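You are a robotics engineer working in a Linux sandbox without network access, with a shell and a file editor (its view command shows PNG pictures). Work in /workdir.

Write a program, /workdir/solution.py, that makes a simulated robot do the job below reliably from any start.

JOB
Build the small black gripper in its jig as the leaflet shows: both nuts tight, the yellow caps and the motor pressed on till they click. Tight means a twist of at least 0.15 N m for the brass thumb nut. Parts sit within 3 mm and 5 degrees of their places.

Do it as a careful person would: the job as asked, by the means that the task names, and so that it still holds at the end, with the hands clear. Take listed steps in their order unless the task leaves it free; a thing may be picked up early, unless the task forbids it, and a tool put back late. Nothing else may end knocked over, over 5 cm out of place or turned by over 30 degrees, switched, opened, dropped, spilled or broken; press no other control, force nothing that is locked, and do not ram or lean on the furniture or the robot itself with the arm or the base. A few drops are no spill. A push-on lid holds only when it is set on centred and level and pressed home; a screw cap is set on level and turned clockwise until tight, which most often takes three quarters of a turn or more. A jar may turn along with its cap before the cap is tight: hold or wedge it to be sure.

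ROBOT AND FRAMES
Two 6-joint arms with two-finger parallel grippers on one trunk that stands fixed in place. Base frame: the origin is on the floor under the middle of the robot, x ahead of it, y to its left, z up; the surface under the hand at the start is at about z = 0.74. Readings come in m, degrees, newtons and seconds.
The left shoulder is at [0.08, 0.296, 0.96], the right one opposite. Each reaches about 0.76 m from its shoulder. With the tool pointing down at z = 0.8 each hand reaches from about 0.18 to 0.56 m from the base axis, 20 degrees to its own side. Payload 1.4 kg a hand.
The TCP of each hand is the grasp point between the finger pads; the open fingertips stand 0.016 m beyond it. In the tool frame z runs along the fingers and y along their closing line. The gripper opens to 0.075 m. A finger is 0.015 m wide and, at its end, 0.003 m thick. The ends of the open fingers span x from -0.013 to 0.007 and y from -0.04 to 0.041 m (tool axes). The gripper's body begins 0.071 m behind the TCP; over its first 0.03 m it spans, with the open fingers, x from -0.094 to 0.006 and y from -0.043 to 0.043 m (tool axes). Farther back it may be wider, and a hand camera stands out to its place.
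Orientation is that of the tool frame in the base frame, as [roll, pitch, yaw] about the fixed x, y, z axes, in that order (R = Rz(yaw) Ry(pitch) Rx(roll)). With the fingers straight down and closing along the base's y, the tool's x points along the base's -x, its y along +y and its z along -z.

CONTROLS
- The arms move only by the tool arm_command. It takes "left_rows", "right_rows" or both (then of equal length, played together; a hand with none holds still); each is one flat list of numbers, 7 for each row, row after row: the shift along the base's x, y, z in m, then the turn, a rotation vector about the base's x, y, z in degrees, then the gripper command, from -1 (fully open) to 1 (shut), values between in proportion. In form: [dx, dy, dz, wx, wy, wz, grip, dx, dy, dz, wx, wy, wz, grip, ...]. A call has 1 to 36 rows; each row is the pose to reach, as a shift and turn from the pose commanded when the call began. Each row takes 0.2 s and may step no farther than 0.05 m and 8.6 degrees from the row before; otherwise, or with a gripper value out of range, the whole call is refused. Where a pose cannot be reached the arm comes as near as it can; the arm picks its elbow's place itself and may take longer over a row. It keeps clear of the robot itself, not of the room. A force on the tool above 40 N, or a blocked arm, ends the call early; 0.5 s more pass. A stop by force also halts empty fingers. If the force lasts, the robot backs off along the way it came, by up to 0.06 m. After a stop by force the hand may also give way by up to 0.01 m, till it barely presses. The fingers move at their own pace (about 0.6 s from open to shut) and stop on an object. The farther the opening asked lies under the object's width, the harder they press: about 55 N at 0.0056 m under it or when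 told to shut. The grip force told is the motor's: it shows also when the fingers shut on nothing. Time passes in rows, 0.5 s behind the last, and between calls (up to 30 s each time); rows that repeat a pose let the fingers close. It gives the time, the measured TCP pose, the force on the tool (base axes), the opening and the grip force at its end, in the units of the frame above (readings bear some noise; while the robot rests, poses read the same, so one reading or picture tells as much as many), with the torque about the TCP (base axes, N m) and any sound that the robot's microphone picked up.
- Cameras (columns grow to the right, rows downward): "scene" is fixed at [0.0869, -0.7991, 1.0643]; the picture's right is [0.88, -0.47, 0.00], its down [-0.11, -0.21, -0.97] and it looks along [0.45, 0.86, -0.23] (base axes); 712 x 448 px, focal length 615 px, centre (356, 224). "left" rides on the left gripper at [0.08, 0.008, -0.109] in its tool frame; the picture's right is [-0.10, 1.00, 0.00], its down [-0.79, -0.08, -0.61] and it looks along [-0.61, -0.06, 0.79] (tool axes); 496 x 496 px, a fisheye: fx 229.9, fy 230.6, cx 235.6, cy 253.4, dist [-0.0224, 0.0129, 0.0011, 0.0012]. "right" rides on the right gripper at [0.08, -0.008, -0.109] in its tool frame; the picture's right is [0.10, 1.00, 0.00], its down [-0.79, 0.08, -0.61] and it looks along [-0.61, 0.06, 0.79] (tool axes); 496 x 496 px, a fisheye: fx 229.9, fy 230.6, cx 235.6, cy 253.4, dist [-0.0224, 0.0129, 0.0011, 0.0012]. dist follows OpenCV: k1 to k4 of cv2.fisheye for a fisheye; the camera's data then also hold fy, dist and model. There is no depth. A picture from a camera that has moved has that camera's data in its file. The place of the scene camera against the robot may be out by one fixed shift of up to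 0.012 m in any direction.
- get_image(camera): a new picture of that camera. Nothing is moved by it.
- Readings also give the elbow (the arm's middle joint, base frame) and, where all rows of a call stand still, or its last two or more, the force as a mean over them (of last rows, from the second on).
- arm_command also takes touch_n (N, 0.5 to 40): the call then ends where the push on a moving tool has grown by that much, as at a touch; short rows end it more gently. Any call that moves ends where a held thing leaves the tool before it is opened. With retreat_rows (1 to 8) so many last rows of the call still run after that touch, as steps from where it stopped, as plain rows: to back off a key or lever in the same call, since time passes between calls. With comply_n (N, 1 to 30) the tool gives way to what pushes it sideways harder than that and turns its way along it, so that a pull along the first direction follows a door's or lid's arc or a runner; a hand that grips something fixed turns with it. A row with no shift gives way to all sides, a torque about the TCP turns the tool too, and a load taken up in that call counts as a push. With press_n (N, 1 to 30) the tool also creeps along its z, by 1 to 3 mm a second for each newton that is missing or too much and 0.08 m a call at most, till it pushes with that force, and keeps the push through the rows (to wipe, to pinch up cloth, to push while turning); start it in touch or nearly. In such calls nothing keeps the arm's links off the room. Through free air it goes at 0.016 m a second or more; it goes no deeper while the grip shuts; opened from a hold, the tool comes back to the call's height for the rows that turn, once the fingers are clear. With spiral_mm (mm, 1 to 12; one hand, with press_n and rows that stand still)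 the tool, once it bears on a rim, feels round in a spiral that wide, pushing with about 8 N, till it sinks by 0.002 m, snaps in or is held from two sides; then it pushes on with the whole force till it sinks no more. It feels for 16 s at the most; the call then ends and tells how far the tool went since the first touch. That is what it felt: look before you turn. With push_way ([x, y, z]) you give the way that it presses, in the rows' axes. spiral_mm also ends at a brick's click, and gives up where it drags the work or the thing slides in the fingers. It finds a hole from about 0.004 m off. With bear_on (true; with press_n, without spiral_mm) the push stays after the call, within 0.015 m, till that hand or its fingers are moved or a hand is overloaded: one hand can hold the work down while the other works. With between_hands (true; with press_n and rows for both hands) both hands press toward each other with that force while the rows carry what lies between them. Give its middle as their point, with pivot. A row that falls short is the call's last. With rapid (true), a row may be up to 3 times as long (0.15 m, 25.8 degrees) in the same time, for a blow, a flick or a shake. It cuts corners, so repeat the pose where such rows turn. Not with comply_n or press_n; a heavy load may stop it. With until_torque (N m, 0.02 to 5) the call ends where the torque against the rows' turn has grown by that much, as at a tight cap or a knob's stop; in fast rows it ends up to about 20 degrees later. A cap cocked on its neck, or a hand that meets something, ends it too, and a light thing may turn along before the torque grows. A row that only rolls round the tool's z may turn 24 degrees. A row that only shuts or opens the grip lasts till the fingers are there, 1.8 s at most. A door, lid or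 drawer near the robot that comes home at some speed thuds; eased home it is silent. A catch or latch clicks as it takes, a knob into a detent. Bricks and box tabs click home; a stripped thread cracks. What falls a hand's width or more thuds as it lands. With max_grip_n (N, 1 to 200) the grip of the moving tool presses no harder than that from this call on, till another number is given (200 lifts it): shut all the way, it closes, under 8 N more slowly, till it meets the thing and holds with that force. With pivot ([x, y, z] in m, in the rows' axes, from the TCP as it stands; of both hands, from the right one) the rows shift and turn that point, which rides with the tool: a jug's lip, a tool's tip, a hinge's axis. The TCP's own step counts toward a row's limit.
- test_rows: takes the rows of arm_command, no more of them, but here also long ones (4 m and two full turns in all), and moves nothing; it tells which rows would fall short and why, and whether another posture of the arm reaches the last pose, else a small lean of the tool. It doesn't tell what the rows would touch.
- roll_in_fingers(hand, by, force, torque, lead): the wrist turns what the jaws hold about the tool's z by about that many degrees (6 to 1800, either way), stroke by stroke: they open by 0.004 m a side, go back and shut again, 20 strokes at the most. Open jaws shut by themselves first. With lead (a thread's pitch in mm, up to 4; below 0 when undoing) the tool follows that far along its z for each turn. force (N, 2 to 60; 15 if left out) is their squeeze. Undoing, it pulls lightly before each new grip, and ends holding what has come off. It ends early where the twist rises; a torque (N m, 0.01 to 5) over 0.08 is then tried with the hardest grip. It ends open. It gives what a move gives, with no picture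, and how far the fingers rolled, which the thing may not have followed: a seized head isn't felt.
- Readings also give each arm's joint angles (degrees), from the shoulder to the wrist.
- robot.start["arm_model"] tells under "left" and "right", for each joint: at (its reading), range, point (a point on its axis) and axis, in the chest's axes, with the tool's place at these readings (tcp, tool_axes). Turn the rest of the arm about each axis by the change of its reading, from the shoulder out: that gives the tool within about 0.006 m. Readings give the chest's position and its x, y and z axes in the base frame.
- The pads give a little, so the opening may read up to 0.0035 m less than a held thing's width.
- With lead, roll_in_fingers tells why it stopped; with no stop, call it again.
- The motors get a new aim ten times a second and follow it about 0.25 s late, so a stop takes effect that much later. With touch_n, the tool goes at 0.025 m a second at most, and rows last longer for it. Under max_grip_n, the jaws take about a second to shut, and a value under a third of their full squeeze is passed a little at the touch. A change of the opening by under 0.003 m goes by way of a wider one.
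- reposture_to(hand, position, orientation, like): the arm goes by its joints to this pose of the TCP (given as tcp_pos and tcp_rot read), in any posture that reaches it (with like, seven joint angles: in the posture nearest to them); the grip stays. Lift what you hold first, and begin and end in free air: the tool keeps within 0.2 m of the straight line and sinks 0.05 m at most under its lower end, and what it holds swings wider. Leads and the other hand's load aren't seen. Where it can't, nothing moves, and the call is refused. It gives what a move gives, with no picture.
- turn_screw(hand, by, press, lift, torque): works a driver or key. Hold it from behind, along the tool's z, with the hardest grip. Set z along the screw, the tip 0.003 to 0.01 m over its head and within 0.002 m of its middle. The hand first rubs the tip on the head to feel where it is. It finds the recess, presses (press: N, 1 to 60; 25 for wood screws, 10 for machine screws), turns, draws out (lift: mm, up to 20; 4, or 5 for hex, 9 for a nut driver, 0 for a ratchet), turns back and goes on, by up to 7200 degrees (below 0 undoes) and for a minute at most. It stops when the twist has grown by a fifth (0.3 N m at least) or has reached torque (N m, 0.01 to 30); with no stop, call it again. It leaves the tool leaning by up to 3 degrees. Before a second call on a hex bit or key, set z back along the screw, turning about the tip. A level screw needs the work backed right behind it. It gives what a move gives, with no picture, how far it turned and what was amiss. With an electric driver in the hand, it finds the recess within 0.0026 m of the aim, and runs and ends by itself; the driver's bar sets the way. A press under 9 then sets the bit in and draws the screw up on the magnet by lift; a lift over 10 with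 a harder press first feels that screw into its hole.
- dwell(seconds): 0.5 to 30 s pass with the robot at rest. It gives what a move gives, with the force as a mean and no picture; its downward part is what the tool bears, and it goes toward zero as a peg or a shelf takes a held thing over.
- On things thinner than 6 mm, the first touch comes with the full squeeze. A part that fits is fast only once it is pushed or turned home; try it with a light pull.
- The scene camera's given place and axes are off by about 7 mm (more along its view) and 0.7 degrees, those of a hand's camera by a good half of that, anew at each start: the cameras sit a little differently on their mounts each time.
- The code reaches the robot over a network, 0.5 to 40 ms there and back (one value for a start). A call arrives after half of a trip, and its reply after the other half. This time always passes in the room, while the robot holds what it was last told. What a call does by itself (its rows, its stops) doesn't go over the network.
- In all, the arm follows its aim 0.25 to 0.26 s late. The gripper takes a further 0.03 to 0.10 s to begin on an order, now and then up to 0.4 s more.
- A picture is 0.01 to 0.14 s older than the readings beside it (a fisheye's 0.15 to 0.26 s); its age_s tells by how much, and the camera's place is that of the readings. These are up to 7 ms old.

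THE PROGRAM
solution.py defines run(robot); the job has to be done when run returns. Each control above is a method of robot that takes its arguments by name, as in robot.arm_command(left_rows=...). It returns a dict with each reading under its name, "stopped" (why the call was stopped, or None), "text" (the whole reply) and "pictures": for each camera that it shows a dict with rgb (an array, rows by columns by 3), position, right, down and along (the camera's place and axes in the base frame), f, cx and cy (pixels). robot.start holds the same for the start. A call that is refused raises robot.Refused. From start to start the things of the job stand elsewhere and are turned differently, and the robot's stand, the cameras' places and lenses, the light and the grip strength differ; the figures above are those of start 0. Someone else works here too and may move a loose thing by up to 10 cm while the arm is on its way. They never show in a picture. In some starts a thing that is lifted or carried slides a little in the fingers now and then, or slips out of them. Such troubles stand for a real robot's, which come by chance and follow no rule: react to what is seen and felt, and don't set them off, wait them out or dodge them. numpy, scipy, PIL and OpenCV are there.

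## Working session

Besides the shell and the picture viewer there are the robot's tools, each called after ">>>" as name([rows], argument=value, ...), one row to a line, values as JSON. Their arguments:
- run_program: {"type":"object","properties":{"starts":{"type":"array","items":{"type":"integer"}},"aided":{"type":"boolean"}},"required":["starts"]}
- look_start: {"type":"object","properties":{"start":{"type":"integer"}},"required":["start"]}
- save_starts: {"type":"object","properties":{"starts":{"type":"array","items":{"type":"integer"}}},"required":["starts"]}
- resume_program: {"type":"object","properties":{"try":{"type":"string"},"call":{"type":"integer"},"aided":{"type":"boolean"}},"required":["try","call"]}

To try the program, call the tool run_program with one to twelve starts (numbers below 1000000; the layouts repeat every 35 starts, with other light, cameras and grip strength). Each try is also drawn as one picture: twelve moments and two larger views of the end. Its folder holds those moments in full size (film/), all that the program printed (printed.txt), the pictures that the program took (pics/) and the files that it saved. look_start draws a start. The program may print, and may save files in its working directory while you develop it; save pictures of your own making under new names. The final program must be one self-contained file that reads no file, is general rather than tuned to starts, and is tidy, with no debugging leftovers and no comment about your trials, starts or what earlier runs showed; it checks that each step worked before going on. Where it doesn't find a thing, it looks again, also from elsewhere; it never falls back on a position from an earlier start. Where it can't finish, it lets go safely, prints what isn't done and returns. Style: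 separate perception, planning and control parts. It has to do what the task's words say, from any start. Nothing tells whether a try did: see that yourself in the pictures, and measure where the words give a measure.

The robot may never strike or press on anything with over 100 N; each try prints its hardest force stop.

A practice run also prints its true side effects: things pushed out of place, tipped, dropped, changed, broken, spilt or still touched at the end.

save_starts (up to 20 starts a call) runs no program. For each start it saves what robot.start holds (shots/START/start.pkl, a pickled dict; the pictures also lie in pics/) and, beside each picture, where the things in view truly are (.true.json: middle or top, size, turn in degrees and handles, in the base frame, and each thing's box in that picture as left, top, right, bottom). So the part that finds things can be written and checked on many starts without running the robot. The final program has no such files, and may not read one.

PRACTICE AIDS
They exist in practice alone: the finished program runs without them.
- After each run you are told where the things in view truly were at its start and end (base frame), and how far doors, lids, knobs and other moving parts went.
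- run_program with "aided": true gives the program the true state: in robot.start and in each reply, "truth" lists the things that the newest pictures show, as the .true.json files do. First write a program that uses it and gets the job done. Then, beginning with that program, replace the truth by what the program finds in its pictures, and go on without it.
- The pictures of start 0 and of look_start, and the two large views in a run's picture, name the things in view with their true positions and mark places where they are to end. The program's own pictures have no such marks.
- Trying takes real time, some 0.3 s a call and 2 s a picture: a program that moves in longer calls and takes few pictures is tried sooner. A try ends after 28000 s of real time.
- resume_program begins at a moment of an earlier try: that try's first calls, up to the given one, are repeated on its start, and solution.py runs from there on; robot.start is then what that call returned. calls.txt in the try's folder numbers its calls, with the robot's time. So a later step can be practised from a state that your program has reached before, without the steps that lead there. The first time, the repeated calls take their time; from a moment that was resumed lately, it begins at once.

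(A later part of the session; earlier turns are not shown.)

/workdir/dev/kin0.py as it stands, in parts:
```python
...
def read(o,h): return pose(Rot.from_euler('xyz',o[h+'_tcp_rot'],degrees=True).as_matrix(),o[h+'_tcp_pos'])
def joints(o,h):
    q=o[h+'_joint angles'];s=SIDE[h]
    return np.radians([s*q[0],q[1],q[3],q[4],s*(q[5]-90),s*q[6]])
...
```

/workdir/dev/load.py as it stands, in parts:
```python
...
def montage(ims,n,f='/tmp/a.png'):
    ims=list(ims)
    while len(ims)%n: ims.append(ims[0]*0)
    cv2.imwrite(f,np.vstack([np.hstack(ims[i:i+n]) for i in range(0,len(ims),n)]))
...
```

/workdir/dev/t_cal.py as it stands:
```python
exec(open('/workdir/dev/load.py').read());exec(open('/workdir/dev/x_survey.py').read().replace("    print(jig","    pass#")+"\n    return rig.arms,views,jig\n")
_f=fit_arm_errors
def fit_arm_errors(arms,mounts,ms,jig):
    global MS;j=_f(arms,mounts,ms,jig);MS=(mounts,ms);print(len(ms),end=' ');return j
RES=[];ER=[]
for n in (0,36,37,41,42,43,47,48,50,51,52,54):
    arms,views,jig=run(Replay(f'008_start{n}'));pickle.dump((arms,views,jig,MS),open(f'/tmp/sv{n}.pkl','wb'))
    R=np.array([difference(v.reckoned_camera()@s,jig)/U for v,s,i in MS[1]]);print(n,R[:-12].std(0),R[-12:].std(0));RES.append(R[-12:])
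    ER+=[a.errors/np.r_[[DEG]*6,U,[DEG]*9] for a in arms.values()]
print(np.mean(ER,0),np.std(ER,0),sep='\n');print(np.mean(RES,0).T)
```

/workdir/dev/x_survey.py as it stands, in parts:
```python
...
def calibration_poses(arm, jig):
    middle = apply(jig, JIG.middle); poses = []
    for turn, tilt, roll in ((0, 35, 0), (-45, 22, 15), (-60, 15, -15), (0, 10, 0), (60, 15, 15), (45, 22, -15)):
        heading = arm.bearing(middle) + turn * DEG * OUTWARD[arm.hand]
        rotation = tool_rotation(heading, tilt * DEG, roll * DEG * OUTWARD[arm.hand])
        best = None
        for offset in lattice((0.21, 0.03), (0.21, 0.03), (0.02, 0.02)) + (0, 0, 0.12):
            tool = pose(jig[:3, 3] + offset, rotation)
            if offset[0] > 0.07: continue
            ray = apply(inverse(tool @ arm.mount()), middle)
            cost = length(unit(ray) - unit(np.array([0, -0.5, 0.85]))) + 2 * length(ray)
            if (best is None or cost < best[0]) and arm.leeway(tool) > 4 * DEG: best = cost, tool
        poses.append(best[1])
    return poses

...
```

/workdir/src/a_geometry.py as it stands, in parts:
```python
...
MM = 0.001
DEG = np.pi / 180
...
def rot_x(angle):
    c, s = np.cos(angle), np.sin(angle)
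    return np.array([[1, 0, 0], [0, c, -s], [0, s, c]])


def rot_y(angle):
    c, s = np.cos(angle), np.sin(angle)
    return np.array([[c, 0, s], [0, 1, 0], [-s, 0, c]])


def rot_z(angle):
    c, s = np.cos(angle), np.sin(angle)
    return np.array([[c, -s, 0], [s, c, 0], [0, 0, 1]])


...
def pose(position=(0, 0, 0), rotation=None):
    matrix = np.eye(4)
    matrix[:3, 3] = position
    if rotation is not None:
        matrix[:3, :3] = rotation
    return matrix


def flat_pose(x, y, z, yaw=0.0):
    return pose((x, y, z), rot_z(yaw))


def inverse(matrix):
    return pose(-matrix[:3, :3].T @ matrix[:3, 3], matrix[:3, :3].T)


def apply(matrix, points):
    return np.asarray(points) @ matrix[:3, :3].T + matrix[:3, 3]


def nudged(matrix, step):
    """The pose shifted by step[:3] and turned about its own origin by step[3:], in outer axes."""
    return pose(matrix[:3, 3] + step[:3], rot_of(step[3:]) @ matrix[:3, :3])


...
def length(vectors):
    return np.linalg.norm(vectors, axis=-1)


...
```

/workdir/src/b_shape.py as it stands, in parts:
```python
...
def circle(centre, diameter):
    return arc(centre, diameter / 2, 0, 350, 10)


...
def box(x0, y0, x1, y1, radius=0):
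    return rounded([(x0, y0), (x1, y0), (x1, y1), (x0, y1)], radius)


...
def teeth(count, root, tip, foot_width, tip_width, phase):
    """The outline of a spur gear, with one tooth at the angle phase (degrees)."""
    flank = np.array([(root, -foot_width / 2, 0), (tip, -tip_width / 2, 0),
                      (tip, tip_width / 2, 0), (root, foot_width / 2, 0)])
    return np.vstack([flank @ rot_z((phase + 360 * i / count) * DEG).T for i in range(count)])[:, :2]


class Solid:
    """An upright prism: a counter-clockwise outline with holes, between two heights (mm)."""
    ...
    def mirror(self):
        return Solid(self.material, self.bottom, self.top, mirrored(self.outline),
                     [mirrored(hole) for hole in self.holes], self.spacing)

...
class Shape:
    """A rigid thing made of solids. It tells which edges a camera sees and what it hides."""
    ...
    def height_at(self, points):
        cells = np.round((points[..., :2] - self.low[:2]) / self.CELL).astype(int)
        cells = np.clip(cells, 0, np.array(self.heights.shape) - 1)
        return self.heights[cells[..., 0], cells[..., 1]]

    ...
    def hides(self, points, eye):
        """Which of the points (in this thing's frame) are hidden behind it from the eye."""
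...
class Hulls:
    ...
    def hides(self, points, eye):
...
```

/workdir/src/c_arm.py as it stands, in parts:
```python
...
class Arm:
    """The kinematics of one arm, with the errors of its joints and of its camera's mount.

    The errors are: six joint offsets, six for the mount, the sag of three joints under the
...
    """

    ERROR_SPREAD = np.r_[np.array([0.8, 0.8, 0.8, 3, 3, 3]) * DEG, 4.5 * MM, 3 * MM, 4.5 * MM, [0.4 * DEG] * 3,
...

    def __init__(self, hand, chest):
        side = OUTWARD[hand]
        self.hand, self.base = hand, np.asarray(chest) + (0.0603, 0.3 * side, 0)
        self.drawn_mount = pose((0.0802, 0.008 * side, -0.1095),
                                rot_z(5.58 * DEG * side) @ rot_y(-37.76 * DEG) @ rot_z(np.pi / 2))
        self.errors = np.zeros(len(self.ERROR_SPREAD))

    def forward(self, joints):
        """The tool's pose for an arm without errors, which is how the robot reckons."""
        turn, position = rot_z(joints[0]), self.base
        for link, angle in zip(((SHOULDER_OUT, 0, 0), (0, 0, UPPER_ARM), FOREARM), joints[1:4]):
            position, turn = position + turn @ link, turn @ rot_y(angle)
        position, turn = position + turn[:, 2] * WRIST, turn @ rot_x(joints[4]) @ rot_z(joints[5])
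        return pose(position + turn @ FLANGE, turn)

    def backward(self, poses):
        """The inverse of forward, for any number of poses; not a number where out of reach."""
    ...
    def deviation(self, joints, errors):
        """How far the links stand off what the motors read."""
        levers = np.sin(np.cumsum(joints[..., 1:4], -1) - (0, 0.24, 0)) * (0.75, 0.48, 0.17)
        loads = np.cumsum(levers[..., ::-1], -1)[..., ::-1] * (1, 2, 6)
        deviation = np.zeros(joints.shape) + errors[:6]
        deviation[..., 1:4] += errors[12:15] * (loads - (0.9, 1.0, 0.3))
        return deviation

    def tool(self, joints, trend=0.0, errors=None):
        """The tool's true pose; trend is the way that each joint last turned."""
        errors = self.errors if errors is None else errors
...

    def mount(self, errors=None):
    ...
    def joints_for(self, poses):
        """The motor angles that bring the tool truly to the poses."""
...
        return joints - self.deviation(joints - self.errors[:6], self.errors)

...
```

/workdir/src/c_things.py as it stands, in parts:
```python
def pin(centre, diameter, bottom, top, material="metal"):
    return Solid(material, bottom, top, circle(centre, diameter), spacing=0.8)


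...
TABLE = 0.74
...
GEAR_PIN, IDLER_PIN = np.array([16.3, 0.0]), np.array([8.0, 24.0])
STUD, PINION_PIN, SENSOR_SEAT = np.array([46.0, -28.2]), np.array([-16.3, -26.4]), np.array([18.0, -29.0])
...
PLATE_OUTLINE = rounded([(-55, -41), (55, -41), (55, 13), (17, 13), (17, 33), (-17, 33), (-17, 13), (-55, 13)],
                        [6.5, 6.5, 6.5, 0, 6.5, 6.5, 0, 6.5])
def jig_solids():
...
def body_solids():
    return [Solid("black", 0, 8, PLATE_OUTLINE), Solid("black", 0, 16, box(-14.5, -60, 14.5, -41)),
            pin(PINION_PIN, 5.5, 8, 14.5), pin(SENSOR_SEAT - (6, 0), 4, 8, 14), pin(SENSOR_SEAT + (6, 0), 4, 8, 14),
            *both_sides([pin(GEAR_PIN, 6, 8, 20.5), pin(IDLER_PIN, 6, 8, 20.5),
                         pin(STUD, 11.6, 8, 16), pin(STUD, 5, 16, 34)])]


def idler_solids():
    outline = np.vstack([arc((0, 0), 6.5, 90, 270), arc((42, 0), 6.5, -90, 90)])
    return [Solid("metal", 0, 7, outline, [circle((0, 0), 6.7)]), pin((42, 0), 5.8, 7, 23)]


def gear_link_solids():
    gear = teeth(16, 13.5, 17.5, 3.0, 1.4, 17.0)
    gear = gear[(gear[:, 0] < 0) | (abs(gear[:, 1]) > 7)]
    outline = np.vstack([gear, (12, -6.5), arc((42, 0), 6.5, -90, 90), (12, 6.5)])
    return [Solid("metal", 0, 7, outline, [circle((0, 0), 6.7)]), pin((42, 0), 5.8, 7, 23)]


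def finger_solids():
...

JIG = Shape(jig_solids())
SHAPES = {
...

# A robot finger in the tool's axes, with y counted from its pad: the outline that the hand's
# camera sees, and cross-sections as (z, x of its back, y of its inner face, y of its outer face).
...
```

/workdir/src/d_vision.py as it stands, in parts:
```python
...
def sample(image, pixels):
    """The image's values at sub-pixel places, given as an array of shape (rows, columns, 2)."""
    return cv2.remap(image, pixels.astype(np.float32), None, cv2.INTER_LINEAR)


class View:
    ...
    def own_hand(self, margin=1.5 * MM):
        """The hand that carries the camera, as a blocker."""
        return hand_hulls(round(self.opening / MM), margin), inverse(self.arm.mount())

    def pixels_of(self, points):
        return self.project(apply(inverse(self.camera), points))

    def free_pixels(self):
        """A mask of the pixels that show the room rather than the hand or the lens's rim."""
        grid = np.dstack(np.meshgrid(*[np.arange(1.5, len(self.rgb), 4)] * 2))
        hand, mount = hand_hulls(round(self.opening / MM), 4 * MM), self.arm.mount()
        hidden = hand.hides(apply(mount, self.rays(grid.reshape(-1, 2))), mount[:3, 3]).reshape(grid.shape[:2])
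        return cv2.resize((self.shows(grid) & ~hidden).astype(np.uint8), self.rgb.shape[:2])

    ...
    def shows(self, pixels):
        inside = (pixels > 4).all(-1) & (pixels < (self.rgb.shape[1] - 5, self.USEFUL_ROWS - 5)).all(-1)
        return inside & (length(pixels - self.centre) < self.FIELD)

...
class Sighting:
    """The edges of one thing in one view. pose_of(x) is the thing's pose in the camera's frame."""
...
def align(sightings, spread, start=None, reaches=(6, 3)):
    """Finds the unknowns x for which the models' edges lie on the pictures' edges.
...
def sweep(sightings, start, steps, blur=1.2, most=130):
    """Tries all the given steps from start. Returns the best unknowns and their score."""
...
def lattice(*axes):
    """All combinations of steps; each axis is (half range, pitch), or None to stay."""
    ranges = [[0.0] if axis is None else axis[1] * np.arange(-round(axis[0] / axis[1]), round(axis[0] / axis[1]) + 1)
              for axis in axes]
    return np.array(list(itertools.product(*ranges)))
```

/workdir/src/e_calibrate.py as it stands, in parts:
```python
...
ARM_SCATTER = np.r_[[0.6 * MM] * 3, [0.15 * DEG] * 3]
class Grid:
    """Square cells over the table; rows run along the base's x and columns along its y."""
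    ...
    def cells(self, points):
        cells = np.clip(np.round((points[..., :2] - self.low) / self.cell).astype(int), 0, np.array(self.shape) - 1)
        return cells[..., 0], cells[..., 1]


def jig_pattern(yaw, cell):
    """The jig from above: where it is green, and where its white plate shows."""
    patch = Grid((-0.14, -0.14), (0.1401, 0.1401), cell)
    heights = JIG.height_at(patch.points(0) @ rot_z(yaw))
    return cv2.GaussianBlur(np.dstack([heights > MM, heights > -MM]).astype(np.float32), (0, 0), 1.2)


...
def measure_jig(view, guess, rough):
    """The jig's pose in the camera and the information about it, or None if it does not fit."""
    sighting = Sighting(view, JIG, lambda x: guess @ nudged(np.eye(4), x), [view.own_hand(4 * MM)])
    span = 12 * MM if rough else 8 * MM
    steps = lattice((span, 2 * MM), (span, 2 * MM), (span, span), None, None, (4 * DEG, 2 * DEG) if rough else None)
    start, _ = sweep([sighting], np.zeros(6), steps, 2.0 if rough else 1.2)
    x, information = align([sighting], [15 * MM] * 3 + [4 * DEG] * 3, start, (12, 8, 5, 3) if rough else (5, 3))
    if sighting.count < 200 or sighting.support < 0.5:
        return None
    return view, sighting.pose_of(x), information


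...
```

```bash
cd /workdir && python - <<'E'
s=open('src/c_arm.py').read()
s=s.replace("arm's weight, and the play of the joints.","arm's weight, the lean of its stand, and the play of the joints.")
s=s.replace("[0.8 * DEG] * 3, [0.08 * DEG] * 6]","[0.8 * DEG] * 3, 0.3 * DEG, 1.0 * DEG, np.array([0.12] + [0.05] * 5) * DEG]")
s=s.replace('''        return self.forward(joints + self.deviation(joints, errors) - trend * errors[15:])
''','''        return self.lean(errors) @ self.forward(joints + self.deviation(joints, errors) - trend * errors[17:])

    def lean(self, errors):
        return pose(self.base, rot_x(errors[15]) @ rot_y(errors[16])) @ pose(-self.base)
''').replace("        joints = self.backward(poses)\n        return joints -","        joints = self.backward(inverse(self.lean(self.errors)) @ poses)\n        return joints -")
open('src/c_arm.py','w').write(s)
E
sed -i 's/\[DEG\]\*9/[DEG]*11/' dev/t_cal.py; python dev/t_cal.py | tail -14
cat > src/f_detect.py <<'E'
# ======================================================================================
# Perception: finding the loose parts on the table
# ======================================================================================

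# Colours against the table's, as logarithms: brightness, red over green, blue over green.
# Each has the lowest and the highest values that count in full.
TONES = {
    "black": ((-2.5, -0.35, 0.05), (-0.55, -0.03, 0.5)),
    "steel": ((-0.3, -0.3, 0.16), (0.9, -0.09, 0.5)),
    "brass": ((-0.6, -0.12, -0.3), (0.6, 0.07, -0.125)),
    "white": ((0.0, -0.3, 0.15), (0.9, -0.09, 0.5)),
    "yellow": ((-0.3, -0.12, -1.8), (0.6, 0.1, -0.42)),
    "red": ((-2.0, 0.3, -0.05), (-0.3, 1.5, 0.5)),
    "blue": ((-1.2, -1.2, 0.55), (0.1, -0.33, 1.5)),
}
TONE_SOFTNESS = np.array([0.22, 0.08, 0.09], np.float32)


class TopView:
    """Several views laid flat on the table, in colours that are relative to the table's own."""

    def __init__(self, views, grid, height=5 * MM):
        self.views, self.grid = views, grid
        points = grid.points(height)
        tones, weights = np.zeros(grid.shape + (3,), np.float32), np.zeros(grid.shape, np.float32)
        for view in views:
            pixels = view.pixels_of(points)
            rays = view.camera[:3, 3] - points
            weight = sample(view.free_pixels(), pixels) * (rays[..., 2] / np.sum(rays ** 2, -1)) ** 8
            tones += weight[..., None] * sample(table_tones(view), pixels)
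            weights += weight
        self.seen = weights > 1
        self.tones = tones / np.maximum(weights, 1)[..., None]

    def evidence(self, tone):
        low, high = np.float32(TONES[tone])
        return np.clip(1 - (np.maximum(low - self.tones, self.tones - high) / TONE_SOFTNESS).max(-1), 0, 1)

    def covered(self):
        return length(self.tones / (0.35, 0.09, 0.1)) > 1

    def candidates(self, kind, most):
        """The places where the kind's outline best matches its colour, as (match, pose)."""
        evidence = self.evidence(kind.tone)
        best, yaws = np.zeros(self.grid.shape, np.float32), np.zeros(self.grid.shape, np.float32)
        for yaw, pattern in outline_patterns(kind, self.grid.cell):
            match = cv2.filter2D(evidence, -1, pattern, borderType=cv2.BORDER_CONSTANT)
            yaws[match > best] = yaw
            best = np.maximum(best, match)
        peaks = np.argwhere((best == cv2.dilate(best, np.ones((9, 9)))) & (best > 0.25))
        peaks = sorted(map(tuple, peaks), key=lambda cell: -best[cell])[:most]
        return [(best[cell], flat_pose(*self.grid.places[cell], TABLE, yaws[cell]) @ pose(-kind.shape.middle * (1, 1, 0)))
                for cell in peaks]


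@functools.lru_cache(maxsize=3)
def table_tones(view):
    """The picture in tones that are zero on the bare table."""
    red, green, blue = np.moveaxis(np.log(view.rgb + np.float32(12)), -1, 0)
    tones = np.dstack([green, red - green, blue - green])
    coarse = cv2.resize(tones, None, fx=0.25, fy=0.25, interpolation=cv2.INTER_AREA)
    wood = (view.free_pixels()[2::4, 2::4] > 0) & (coarse[..., 1] - coarse[..., 2] > 0.36)
    table = np.zeros_like(coarse) + np.median(coarse[wood] if wood.any() else coarse.reshape(-1, 3), 0)
    for tolerance in ((0.5, 0.07, 0.09), (0.25, 0.05, 0.06)):
        wood = (length((coarse - table) / tolerance) < 1).astype(np.float32)
        share = cv2.GaussianBlur(wood, (0, 0), 6)[..., None] + 0.02
        table += cv2.GaussianBlur((coarse - table) * wood[..., None], (0, 0), 6) / share
    return tones - cv2.resize(table, tones.shape[:2])


@functools.lru_cache(maxsize=None)
def outline_patterns(kind, cell):
    """Weights that are positive on the part as seen from above and negative around it, for each turn."""
    reach = cell * np.ceil((kind.shape.radius + 7 * MM) / cell)
    patch = Grid((-reach, -reach), (reach + cell / 2, reach + cell / 2), cell)
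    patterns = []
    for yaw in np.linspace(0, kind.period, max(1, round(kind.period * kind.shape.radius / (6 * MM))), endpoint=False):
        inside = kind.shape.height_at(patch.points(0) @ rot_z(yaw) + kind.shape.middle) > 0
        gap = ndimage.distance_transform_edt(~inside) * cell
        around = (gap > 2.5 * MM) & (gap < 7 * MM)
        patterns.append((yaw, np.float32(inside / inside.sum() - around / around.sum())))
    return patterns


def nearest_views(views, point, most):
    def sees(view):
        hand, place = view.own_hand(4 * MM)
        into = inverse(view.camera @ place)
        return view.shows(view.pixels_of(point)) and not hand.hides(apply(into, [point]), apply(into, view.camera[:3, 3]))[0]

    return sorted(filter(sees, views), key=lambda view: length(view.camera[:3, 3] - point))[:most]


def fit_upright(kind, guess, views, span=5 * MM, depth=2 * MM, scatter=1.0):
    """The pose of an upright part near the guess, and how well its edges are borne out."""
    def sighting(view, i):
        return Sighting(view, kind.shape, lambda x: inverse(view.camera) @ nudged(guess, np.r_[x[:3] + x[i:i + 3], 0, 0, x[3]]),
                        [view.own_hand()])

    sightings = [sighting(view, 4 + 3 * i) for i, view in enumerate(views)]
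    turn = min(kind.period / 2, 0.8 * span / kind.shape.radius)
    steps = lattice((span, span / 4), (span, span / 4), None, (turn, turn / 3) if turn else None)
    start, _ = sweep(sightings, np.zeros(4 + 3 * len(views)), np.pad(steps, ((0, 0), (0, 3 * len(views)))))
    x, _ = align(sightings, [span, span, depth, turn + 1e-6] + [scatter * ARM_SCATTER[0]] * 3 * len(views), start, (4, 3))
    counts = np.array([sighting.count for sighting in sightings]) + 1e-6
    return nudged(guess, np.r_[x[:3], 0, 0, x[3]]), np.average([sighting.support for sighting in sightings], weights=counts)


def find_parts(views, grid, wanted, taken):
    """Finds upright parts. wanted maps kinds to their number, and taken lists things that are known."""
    flat, found = TopView(views, grid), []
    for kind, count in wanted.items():
        top_view = flat if kind.shown_at < 15 * MM else TopView(views, grid, kind.shown_at)
        for match, guess in top_view.candidates(kind, count + 3):
            closest = nearest_views(views, apply(guess, kind.shape.middle), 3)
            if closest and not any(thing.overlaps(Thing(kind, guess)) for thing in taken):
                place, support = fit_upright(kind, guess, closest, scatter=2.0)
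                found.append(Thing(kind, place, match * support))
    chosen = []
    for part in sorted(found, key=lambda part: -part.score):
        if part.score > 0.15 and sum(other.kind is part.kind for other in chosen) < wanted[part.kind] \
                and not any(other.overlaps(part) for other in chosen):
            chosen.append(part)
    return chosen


E
python - <<'E'
s=open('/workdir/src/c_things.py').read()
a=s.index('JIG = Shape');b=s.index("# A robot finger in")
s=s[:a]+'''def cover_solids():
    holes = [circle(at * (side, 1), size) for side in (-1, 1) for at, size in ((GEAR_PIN, 7.5), (IDLER_PIN, 7.5), (STUD, 6.3))]
    return [Solid("black", 0, 6, PLATE_OUTLINE, holes + [circle(PINION_PIN, 17)])]


class Kind:
    """A kind of thing: its shape, its colour at the height shown_at, and the turn that maps it on itself."""

    def __init__(self, name, solids, tone=None, period=360, shown_at=5):
        self.name, self.shape, self.tone = name, Shape(solids), tone
        self.period, self.shown_at = period * DEG, shown_at * MM


class Thing:
    """One thing of a kind, at a pose."""

    def __init__(self, kind, place, score=1.0):
        self.kind, self.place, self.score = kind, place, score

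    @property
    def middle(self):
        return apply(self.place, self.kind.shape.middle)

    def overlaps(self, other):
        """Whether the two claim the same patch of the table."""
        small, large = sorted((self, other), key=lambda thing: thing.kind.shape.radius)
        if length(self.middle[:2] - other.middle[:2]) > large.kind.shape.radius + small.kind.shape.radius:
            return False
        points = 0.8 * small.kind.shape.points + 0.2 * small.kind.shape.middle
        heights = large.kind.shape.height_at(apply(inverse(large.place) @ small.place, points))
        return np.mean(heights > large.kind.shape.low[2]) > 0.25


JIG = Kind("jig", jig_solids())
BODY = Kind("body", body_solids(), "black")
BRASS_LINK = Kind("brass gear link", gear_link_solids(), "brass")
STEEL_LINK = Kind("steel gear link", gear_link_solids(), "steel")
IDLER = Kind("idler link", idler_solids(), "steel")
SENSOR = Kind("sensor", [Solid("blue", 0, 8, box(-12, -7, 12, 7, 2), [circle((x, 0), 4.8) for x in (-6, 6)], 0.8)], "blue", 180)
PINION = Kind("pinion", [Solid("white", 0, 7, teeth(10, 7.7, 11.5, 3.0, 1.4, 0), spacing=0.8),
                         pin((0, 0), 8, 7, 21.5, "white")], "white", 36)
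LEFT_FINGER = Kind("left finger", [solid.mirror() for solid in finger_solids()], "black")
RIGHT_FINGER = Kind("right finger", finger_solids(), "black")
CAP = Kind("cap", [pin((0, 0), 14, 0, 12.5, "yellow")], "yellow", 0)
PAD = Kind("pad", [Solid("red", 0, 16, box(-7.5, -15, 7.5, 15, 2.2), [box(-3.5, -11.4, 3.5, 11.4)])], "red", 180)
COVER = Kind("cover", cover_solids(), "black")
NUT = Kind("nut", [Solid("metal", 0, 16, circle((0, 0), 24), [circle((0, 0), 7)])], "brass", 0)
MOTOR = Kind("motor", [pin((0, 0), 25.3, 0, 45), pin((0, 0), 24, 45, 50, "black")], "black", 0, shown_at=48)

'''+s[b:]
open('/workdir/src/c_things.py','w').write(s)
s=open('/workdir/src/e_calibrate.py').read().replace('JIG.height_at','JIG.shape.height_at').replace('view, JIG, ','view, JIG.shape, ')
open('/workdir/src/e_calibrate.py','w').write(s)
E
sed -i 's/JIG.middle/JIG.shape.middle/' dev/x_survey.py
cat > dev/t_det.py <<'E'
exec(open('/workdir/dev/load.py').read())
W={BODY:1,BRASS_LINK:1,STEEL_LINK:1,IDLER:2,SENSOR:1,PINION:1,LEFT_FINGER:1,RIGHT_FINGER:1,CAP:4,PAD:2,COVER:1,NUT:2,MOTOR:1}
g=Grid((0.16,-0.7),(0.86,0.7),2*MM);ims=[]
for n in map(int,sys.argv[1:]):
    arms,views,jig,_=pickle.load(open(f'/tmp/sv{n}.pkl','rb'));t=time.time()
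    P=find_parts(views[:12],g,{k:c+1 for k,c in W.items()},[Thing(JIG,jig)])
    print(n,'%.1fs'%(time.time()-t),' '.join(k.name[:5]+':'+','.join(('(%d)' if i>=W[k] else '%d')%(100*p.score) for i,p in enumerate([p for p in P if p.kind is k])) for k in W))
    R=[]
    for p in P:
        if p.kind in(CAP,PAD,SENSOR,COVER,LEFT_FINGER,RIGHT_FINGER,BODY) and p.score>.4: R.append(np.r_[p.middle[:2],(fit_upright(p.kind,p.place,nearest_views(views,p.middle,7),3*MM,0.01)[0][2,3]-TABLE)*1000])
    R=np.array(R);A=np.c_[np.ones(len(R)),R[:,:2]-jig[:2,3]];co=np.linalg.lstsq(A,R[:,2],rcond=None)[0];print('    z at jig %.1f slope deg %s rms %.1f'%(co[0],co[1:]*MM/DEG,R[:,2].std()))
    im=np.exp(TopView(views[:12],g).tones@[[1,1,1],[0,0,1],[1,0,0]])*[100,140,175];im=im.clip(0,255).astype('u1')
    for p in P:
        im[g.cells(apply(p.place,p.kind.shape.points))]=(255,0,255) if [q for q in P if q.kind is p.kind].index(p)<W[p.kind] else (255,255,0)
    ims.append(im[::-1,::-1])
montage(ims[:6],2)
E
python dev/t_det.py 0 36 37 41 42 43 47 48 50 51 52 54
```

```text
5 8 20 47 [0.59 1.22 0.59 0.1  0.38 0.3 ] [0.52 0.44 0.4  0.2  0.16 0.06]
7 8 20 48 [0.7  0.91 0.76 0.12 0.13 0.17] [2.93 1.93 4.1  0.5  0.64 0.14]
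6 8 20 50 [0.94 0.77 0.89 0.24 0.33 0.18] [0.29 0.28 0.32 0.18 0.12 0.08]
6 8 20 51 [0.69 0.97 0.99 0.13 0.19 0.2 ] [0.54 0.53 1.23 0.24 0.25 0.1 ]
5 8 20 52 [0.93 0.86 0.69 0.21 0.24 0.07] [0.29 0.33 0.48 0.21 0.13 0.09]
6 9 21 54 [1.4  2.24 1.12 0.36 0.26 0.23] [0.48 0.47 0.44 0.29 0.14 0.09]
[-0.17  0.83  0.27 -0.06 -0.2   0.26 -0.28  0.21  0.37 -0.11  0.01 -0.05  0.4   0.2   0.66  0.   -0.9   0.12  0.02  0.01  0.01  0.01 -0.  ]
[1.06 0.36 0.33 1.79 1.25 1.94 3.89 1.89 3.16 0.21 0.21 0.22 0.14 0.22 0.27 0.11 0.33 0.02 0.01 0.02 0.02 0.01 0.01]
[[-0.21  0.32 -0.4   0.39 -0.12 -0.01 -0.37  0.21 -0.44  0.26 -0.26  0.28]
 [ 0.07  0.05  0.15 -0.06  0.1  -0.4  -0.28  0.12 -0.05 -0.18  0.3   0.34]
 [ 0.32 -0.03  0.32  0.21  0.12  0.2   0.18  0.04 -0.16 -0.29  1.34  0.18]
 [ 0.16  0.27 -0.04  0.2  -0.02  0.09 -0.32 -0.33  0.09 -0.36  0.04 -0.05]
 [ 0.21  0.06  0.21  0.19 -0.05  0.18  0.24  0.09  0.29  0.25 -0.11  0.15]
 [ 0.    0.02  0.03  0.03  0.08  0.07 -0.05  0.03 -0.01 -0.15 -0.1  -0.02]]
0 8.5s body:48 brass:47,(16) steel:59,(19) idler:58,57 senso:55 pinio:25 left :46 right:56 cap:60,60,60,58 pad:36,33 cover:65 nut:50,50 motor:56,(20)
    z at jig -1.7 slope deg [-0.34  0.24] rms 1.0
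36 8.7s body:53 brass: steel:55,(17) idler:61,55,(15) senso:44 pinio:44 left :51 right:56 cap:66,60,58,57 pad:45,37 cover:49 nut:55,49,(16) motor:60
    z at jig -1.1 slope deg [-0.07  0.13] rms 0.8
37 8.7s body:53 brass:48,(15) steel:55,(16) idler:65,51,(20) senso:52 pinio:40 left :51 right:61 cap:66,64,61,55 pad:46,29 cover:70 nut:45,36 motor:62,(27)
    z at jig -1.6 slope deg [-0.52  0.11] rms 1.2
41 8.5s body: brass:45,(16) steel:54,(18) idler:68,68 senso:58 pinio:36 left :51 right:62 cap:72,60,60,59 pad:55,48 cover:64,(32) nut:55,38 motor:63,(15)
    z at jig -1.6 slope deg [-0.02  0.03] rms 0.6
42 8.8s body:45 brass:38 steel:55,(15) idler:59,55,(29) senso:37 pinio:31 left :50 right:50 cap:68,63,62,57 pad:55,49 cover:61 nut:49,27,(16) motor:55,(26)
    z at jig -1.3 slope deg [-0.34  0.06] rms 1.0
43 8.3s body:55 brass:53,(20) steel:60,(16) idler:63,50,(24) senso:53 pinio:44,(15) left :28 right:60 cap:70,66,62,56 pad:56,42 cover:68 nut:52,30,(17) motor:61,(36)
    z at jig -1.3 slope deg [-0.27  0.  ] rms 0.8
47 8.1s body:42 brass:36 steel:62 idler:68,62,(21) senso:46 pinio:37 left :48 right:52 cap:65,58,56,53 pad:41,38 cover:61 nut:49,38 motor:53,(22)
    z at jig -1.3 slope deg [-0.06  0.05] rms 0.5
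48 7.5s body:46 brass:47,(15) steel:54,(20) idler:61,57,(18) senso:45 pinio:42 left :55 right:46 cap:66,64,63,60 pad:40,22 cover:68 nut:51,45 motor:64,(21)
    z at jig -1.5 slope deg [-0.15  0.03] rms 0.6
50 7.2s body:51 brass:37 steel:59 idler:71,69,(19) senso:53 pinio:36 left :51 right:62 cap:64,60,59,54 pad:46,28 cover:64 nut:47,25 motor:57,(25)
    z at jig -1.3 slope deg [-0.15  0.03] rms 0.7
51 7.4s body:50 brass:48,(16) steel:53,(18) idler:69,56,(20) senso:54 pinio:33 left :65 right:56 cap:68,63,62,55 pad:57,46 cover:59 nut:54,39 motor:48,(22)
    z at jig -1.6 slope deg [-0.13  0.15] rms 1.1
52 7.4s body: brass:49,(16) steel:34 idler:54,40 senso:52 pinio:28 left :56 right:57 cap:62,60,57,52 pad:43,32 cover:64,(36) nut:46,45 motor:63,(24)
    z at jig -1.1 slope deg [0.11 0.12] rms 0.8
54 7.7s body: brass:47 steel:55,(19) idler:57,50 senso:62 pinio:23,(17) left :57 right:54 cap:67,65,62,58 pad:61,52 cover:68,(34) nut:51,51 motor:63,(17)
    z at jig -0.9 slope deg [-0.2   0.04] rms 0.5
```

View /tmp/a.png

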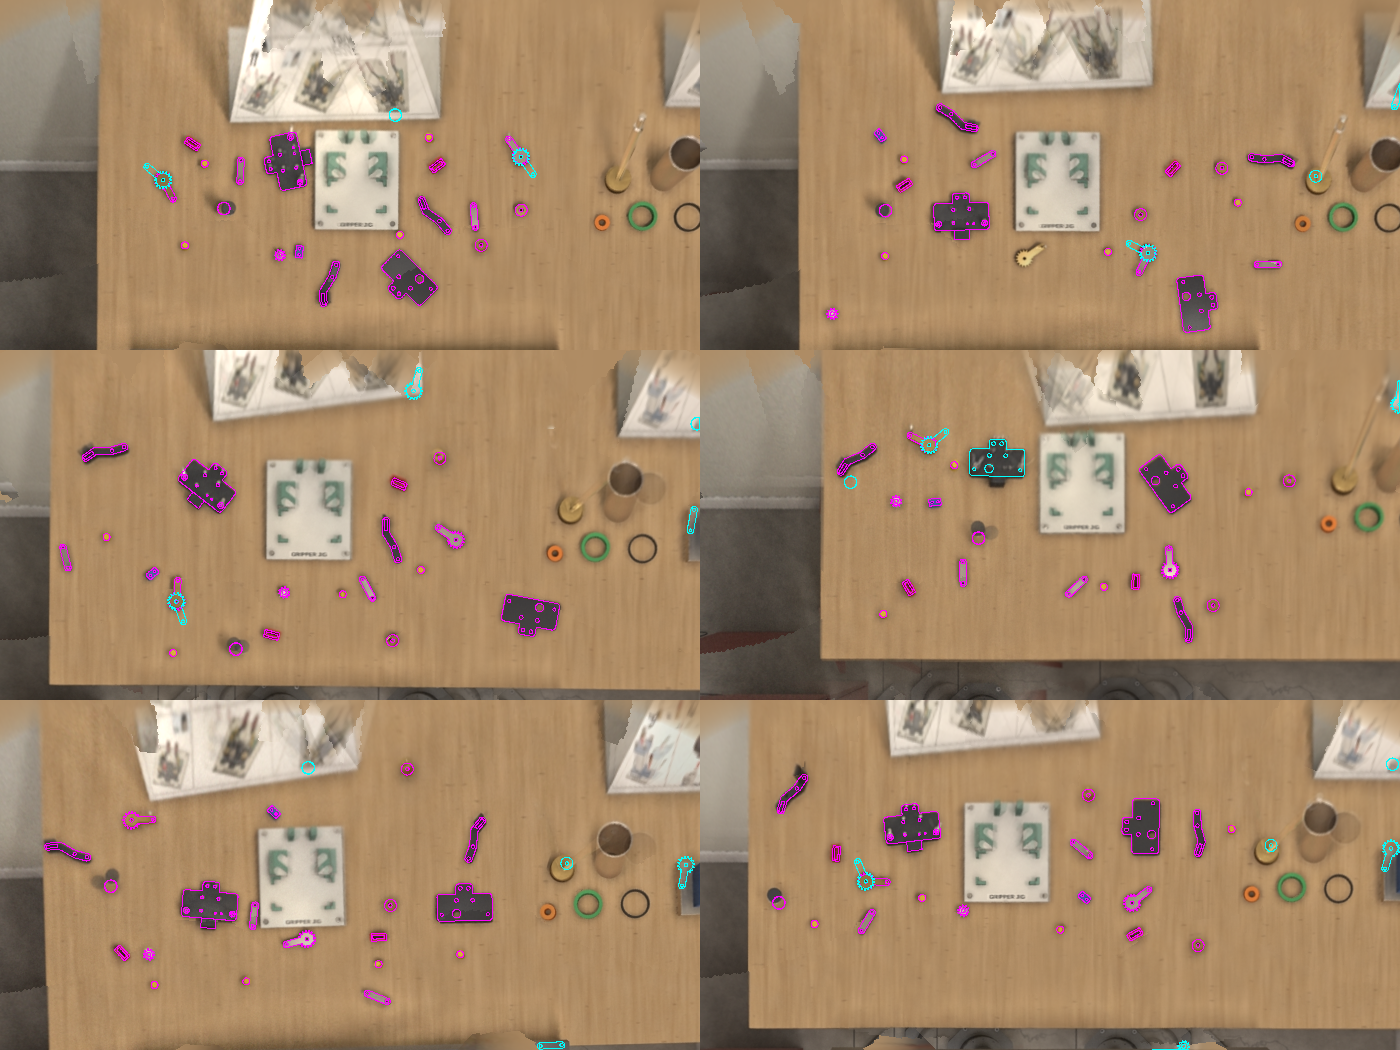

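```bash
cd /workdir && ls && ls src dev && wc -l src/*.py dev/*.py
```

```text
dev
pics
runs
shots
solution.py
src
start0
dev:
build.py
fitfing.py
fitjig.py
fitkin.py
fitkin2.py
fitkin3.py
fitparts.py
harness.py
intr.py
kin0.py
load.py
m.py
rect0.py
t_cal.py
t_det.py
util0.py
x_survey.py

src:
a_geometry.py
b_shape.py
c_arm.py
c_things.py
d_vision.py
e_calibrate.py
f_detect.py
m_rig.py
  104 src/a_geometry.py
  184 src/b_shape.py
   90 src/c_arm.py
  155 src/c_things.py
  190 src/d_vision.py
  134 src/e_calibrate.py
  126 src/f_detect.py
   83 src/m_rig.py
    4 dev/build.py
   51 dev/fitfing.py
   19 dev/fitjig.py
   30 dev/fitkin.py
   20 dev/fitkin2.py
   23 dev/fitkin3.py
   53 dev/fitparts.py
   21 dev/harness.py
   14 dev/intr.py
   73 dev/kin0.py
   54 dev/load.py
   67 dev/m.py
   15 dev/rect0.py
   10 dev/t_cal.py
   16 dev/t_det.py
   27 dev/util0.py
   35 dev/x_survey.py
 1598 total
```

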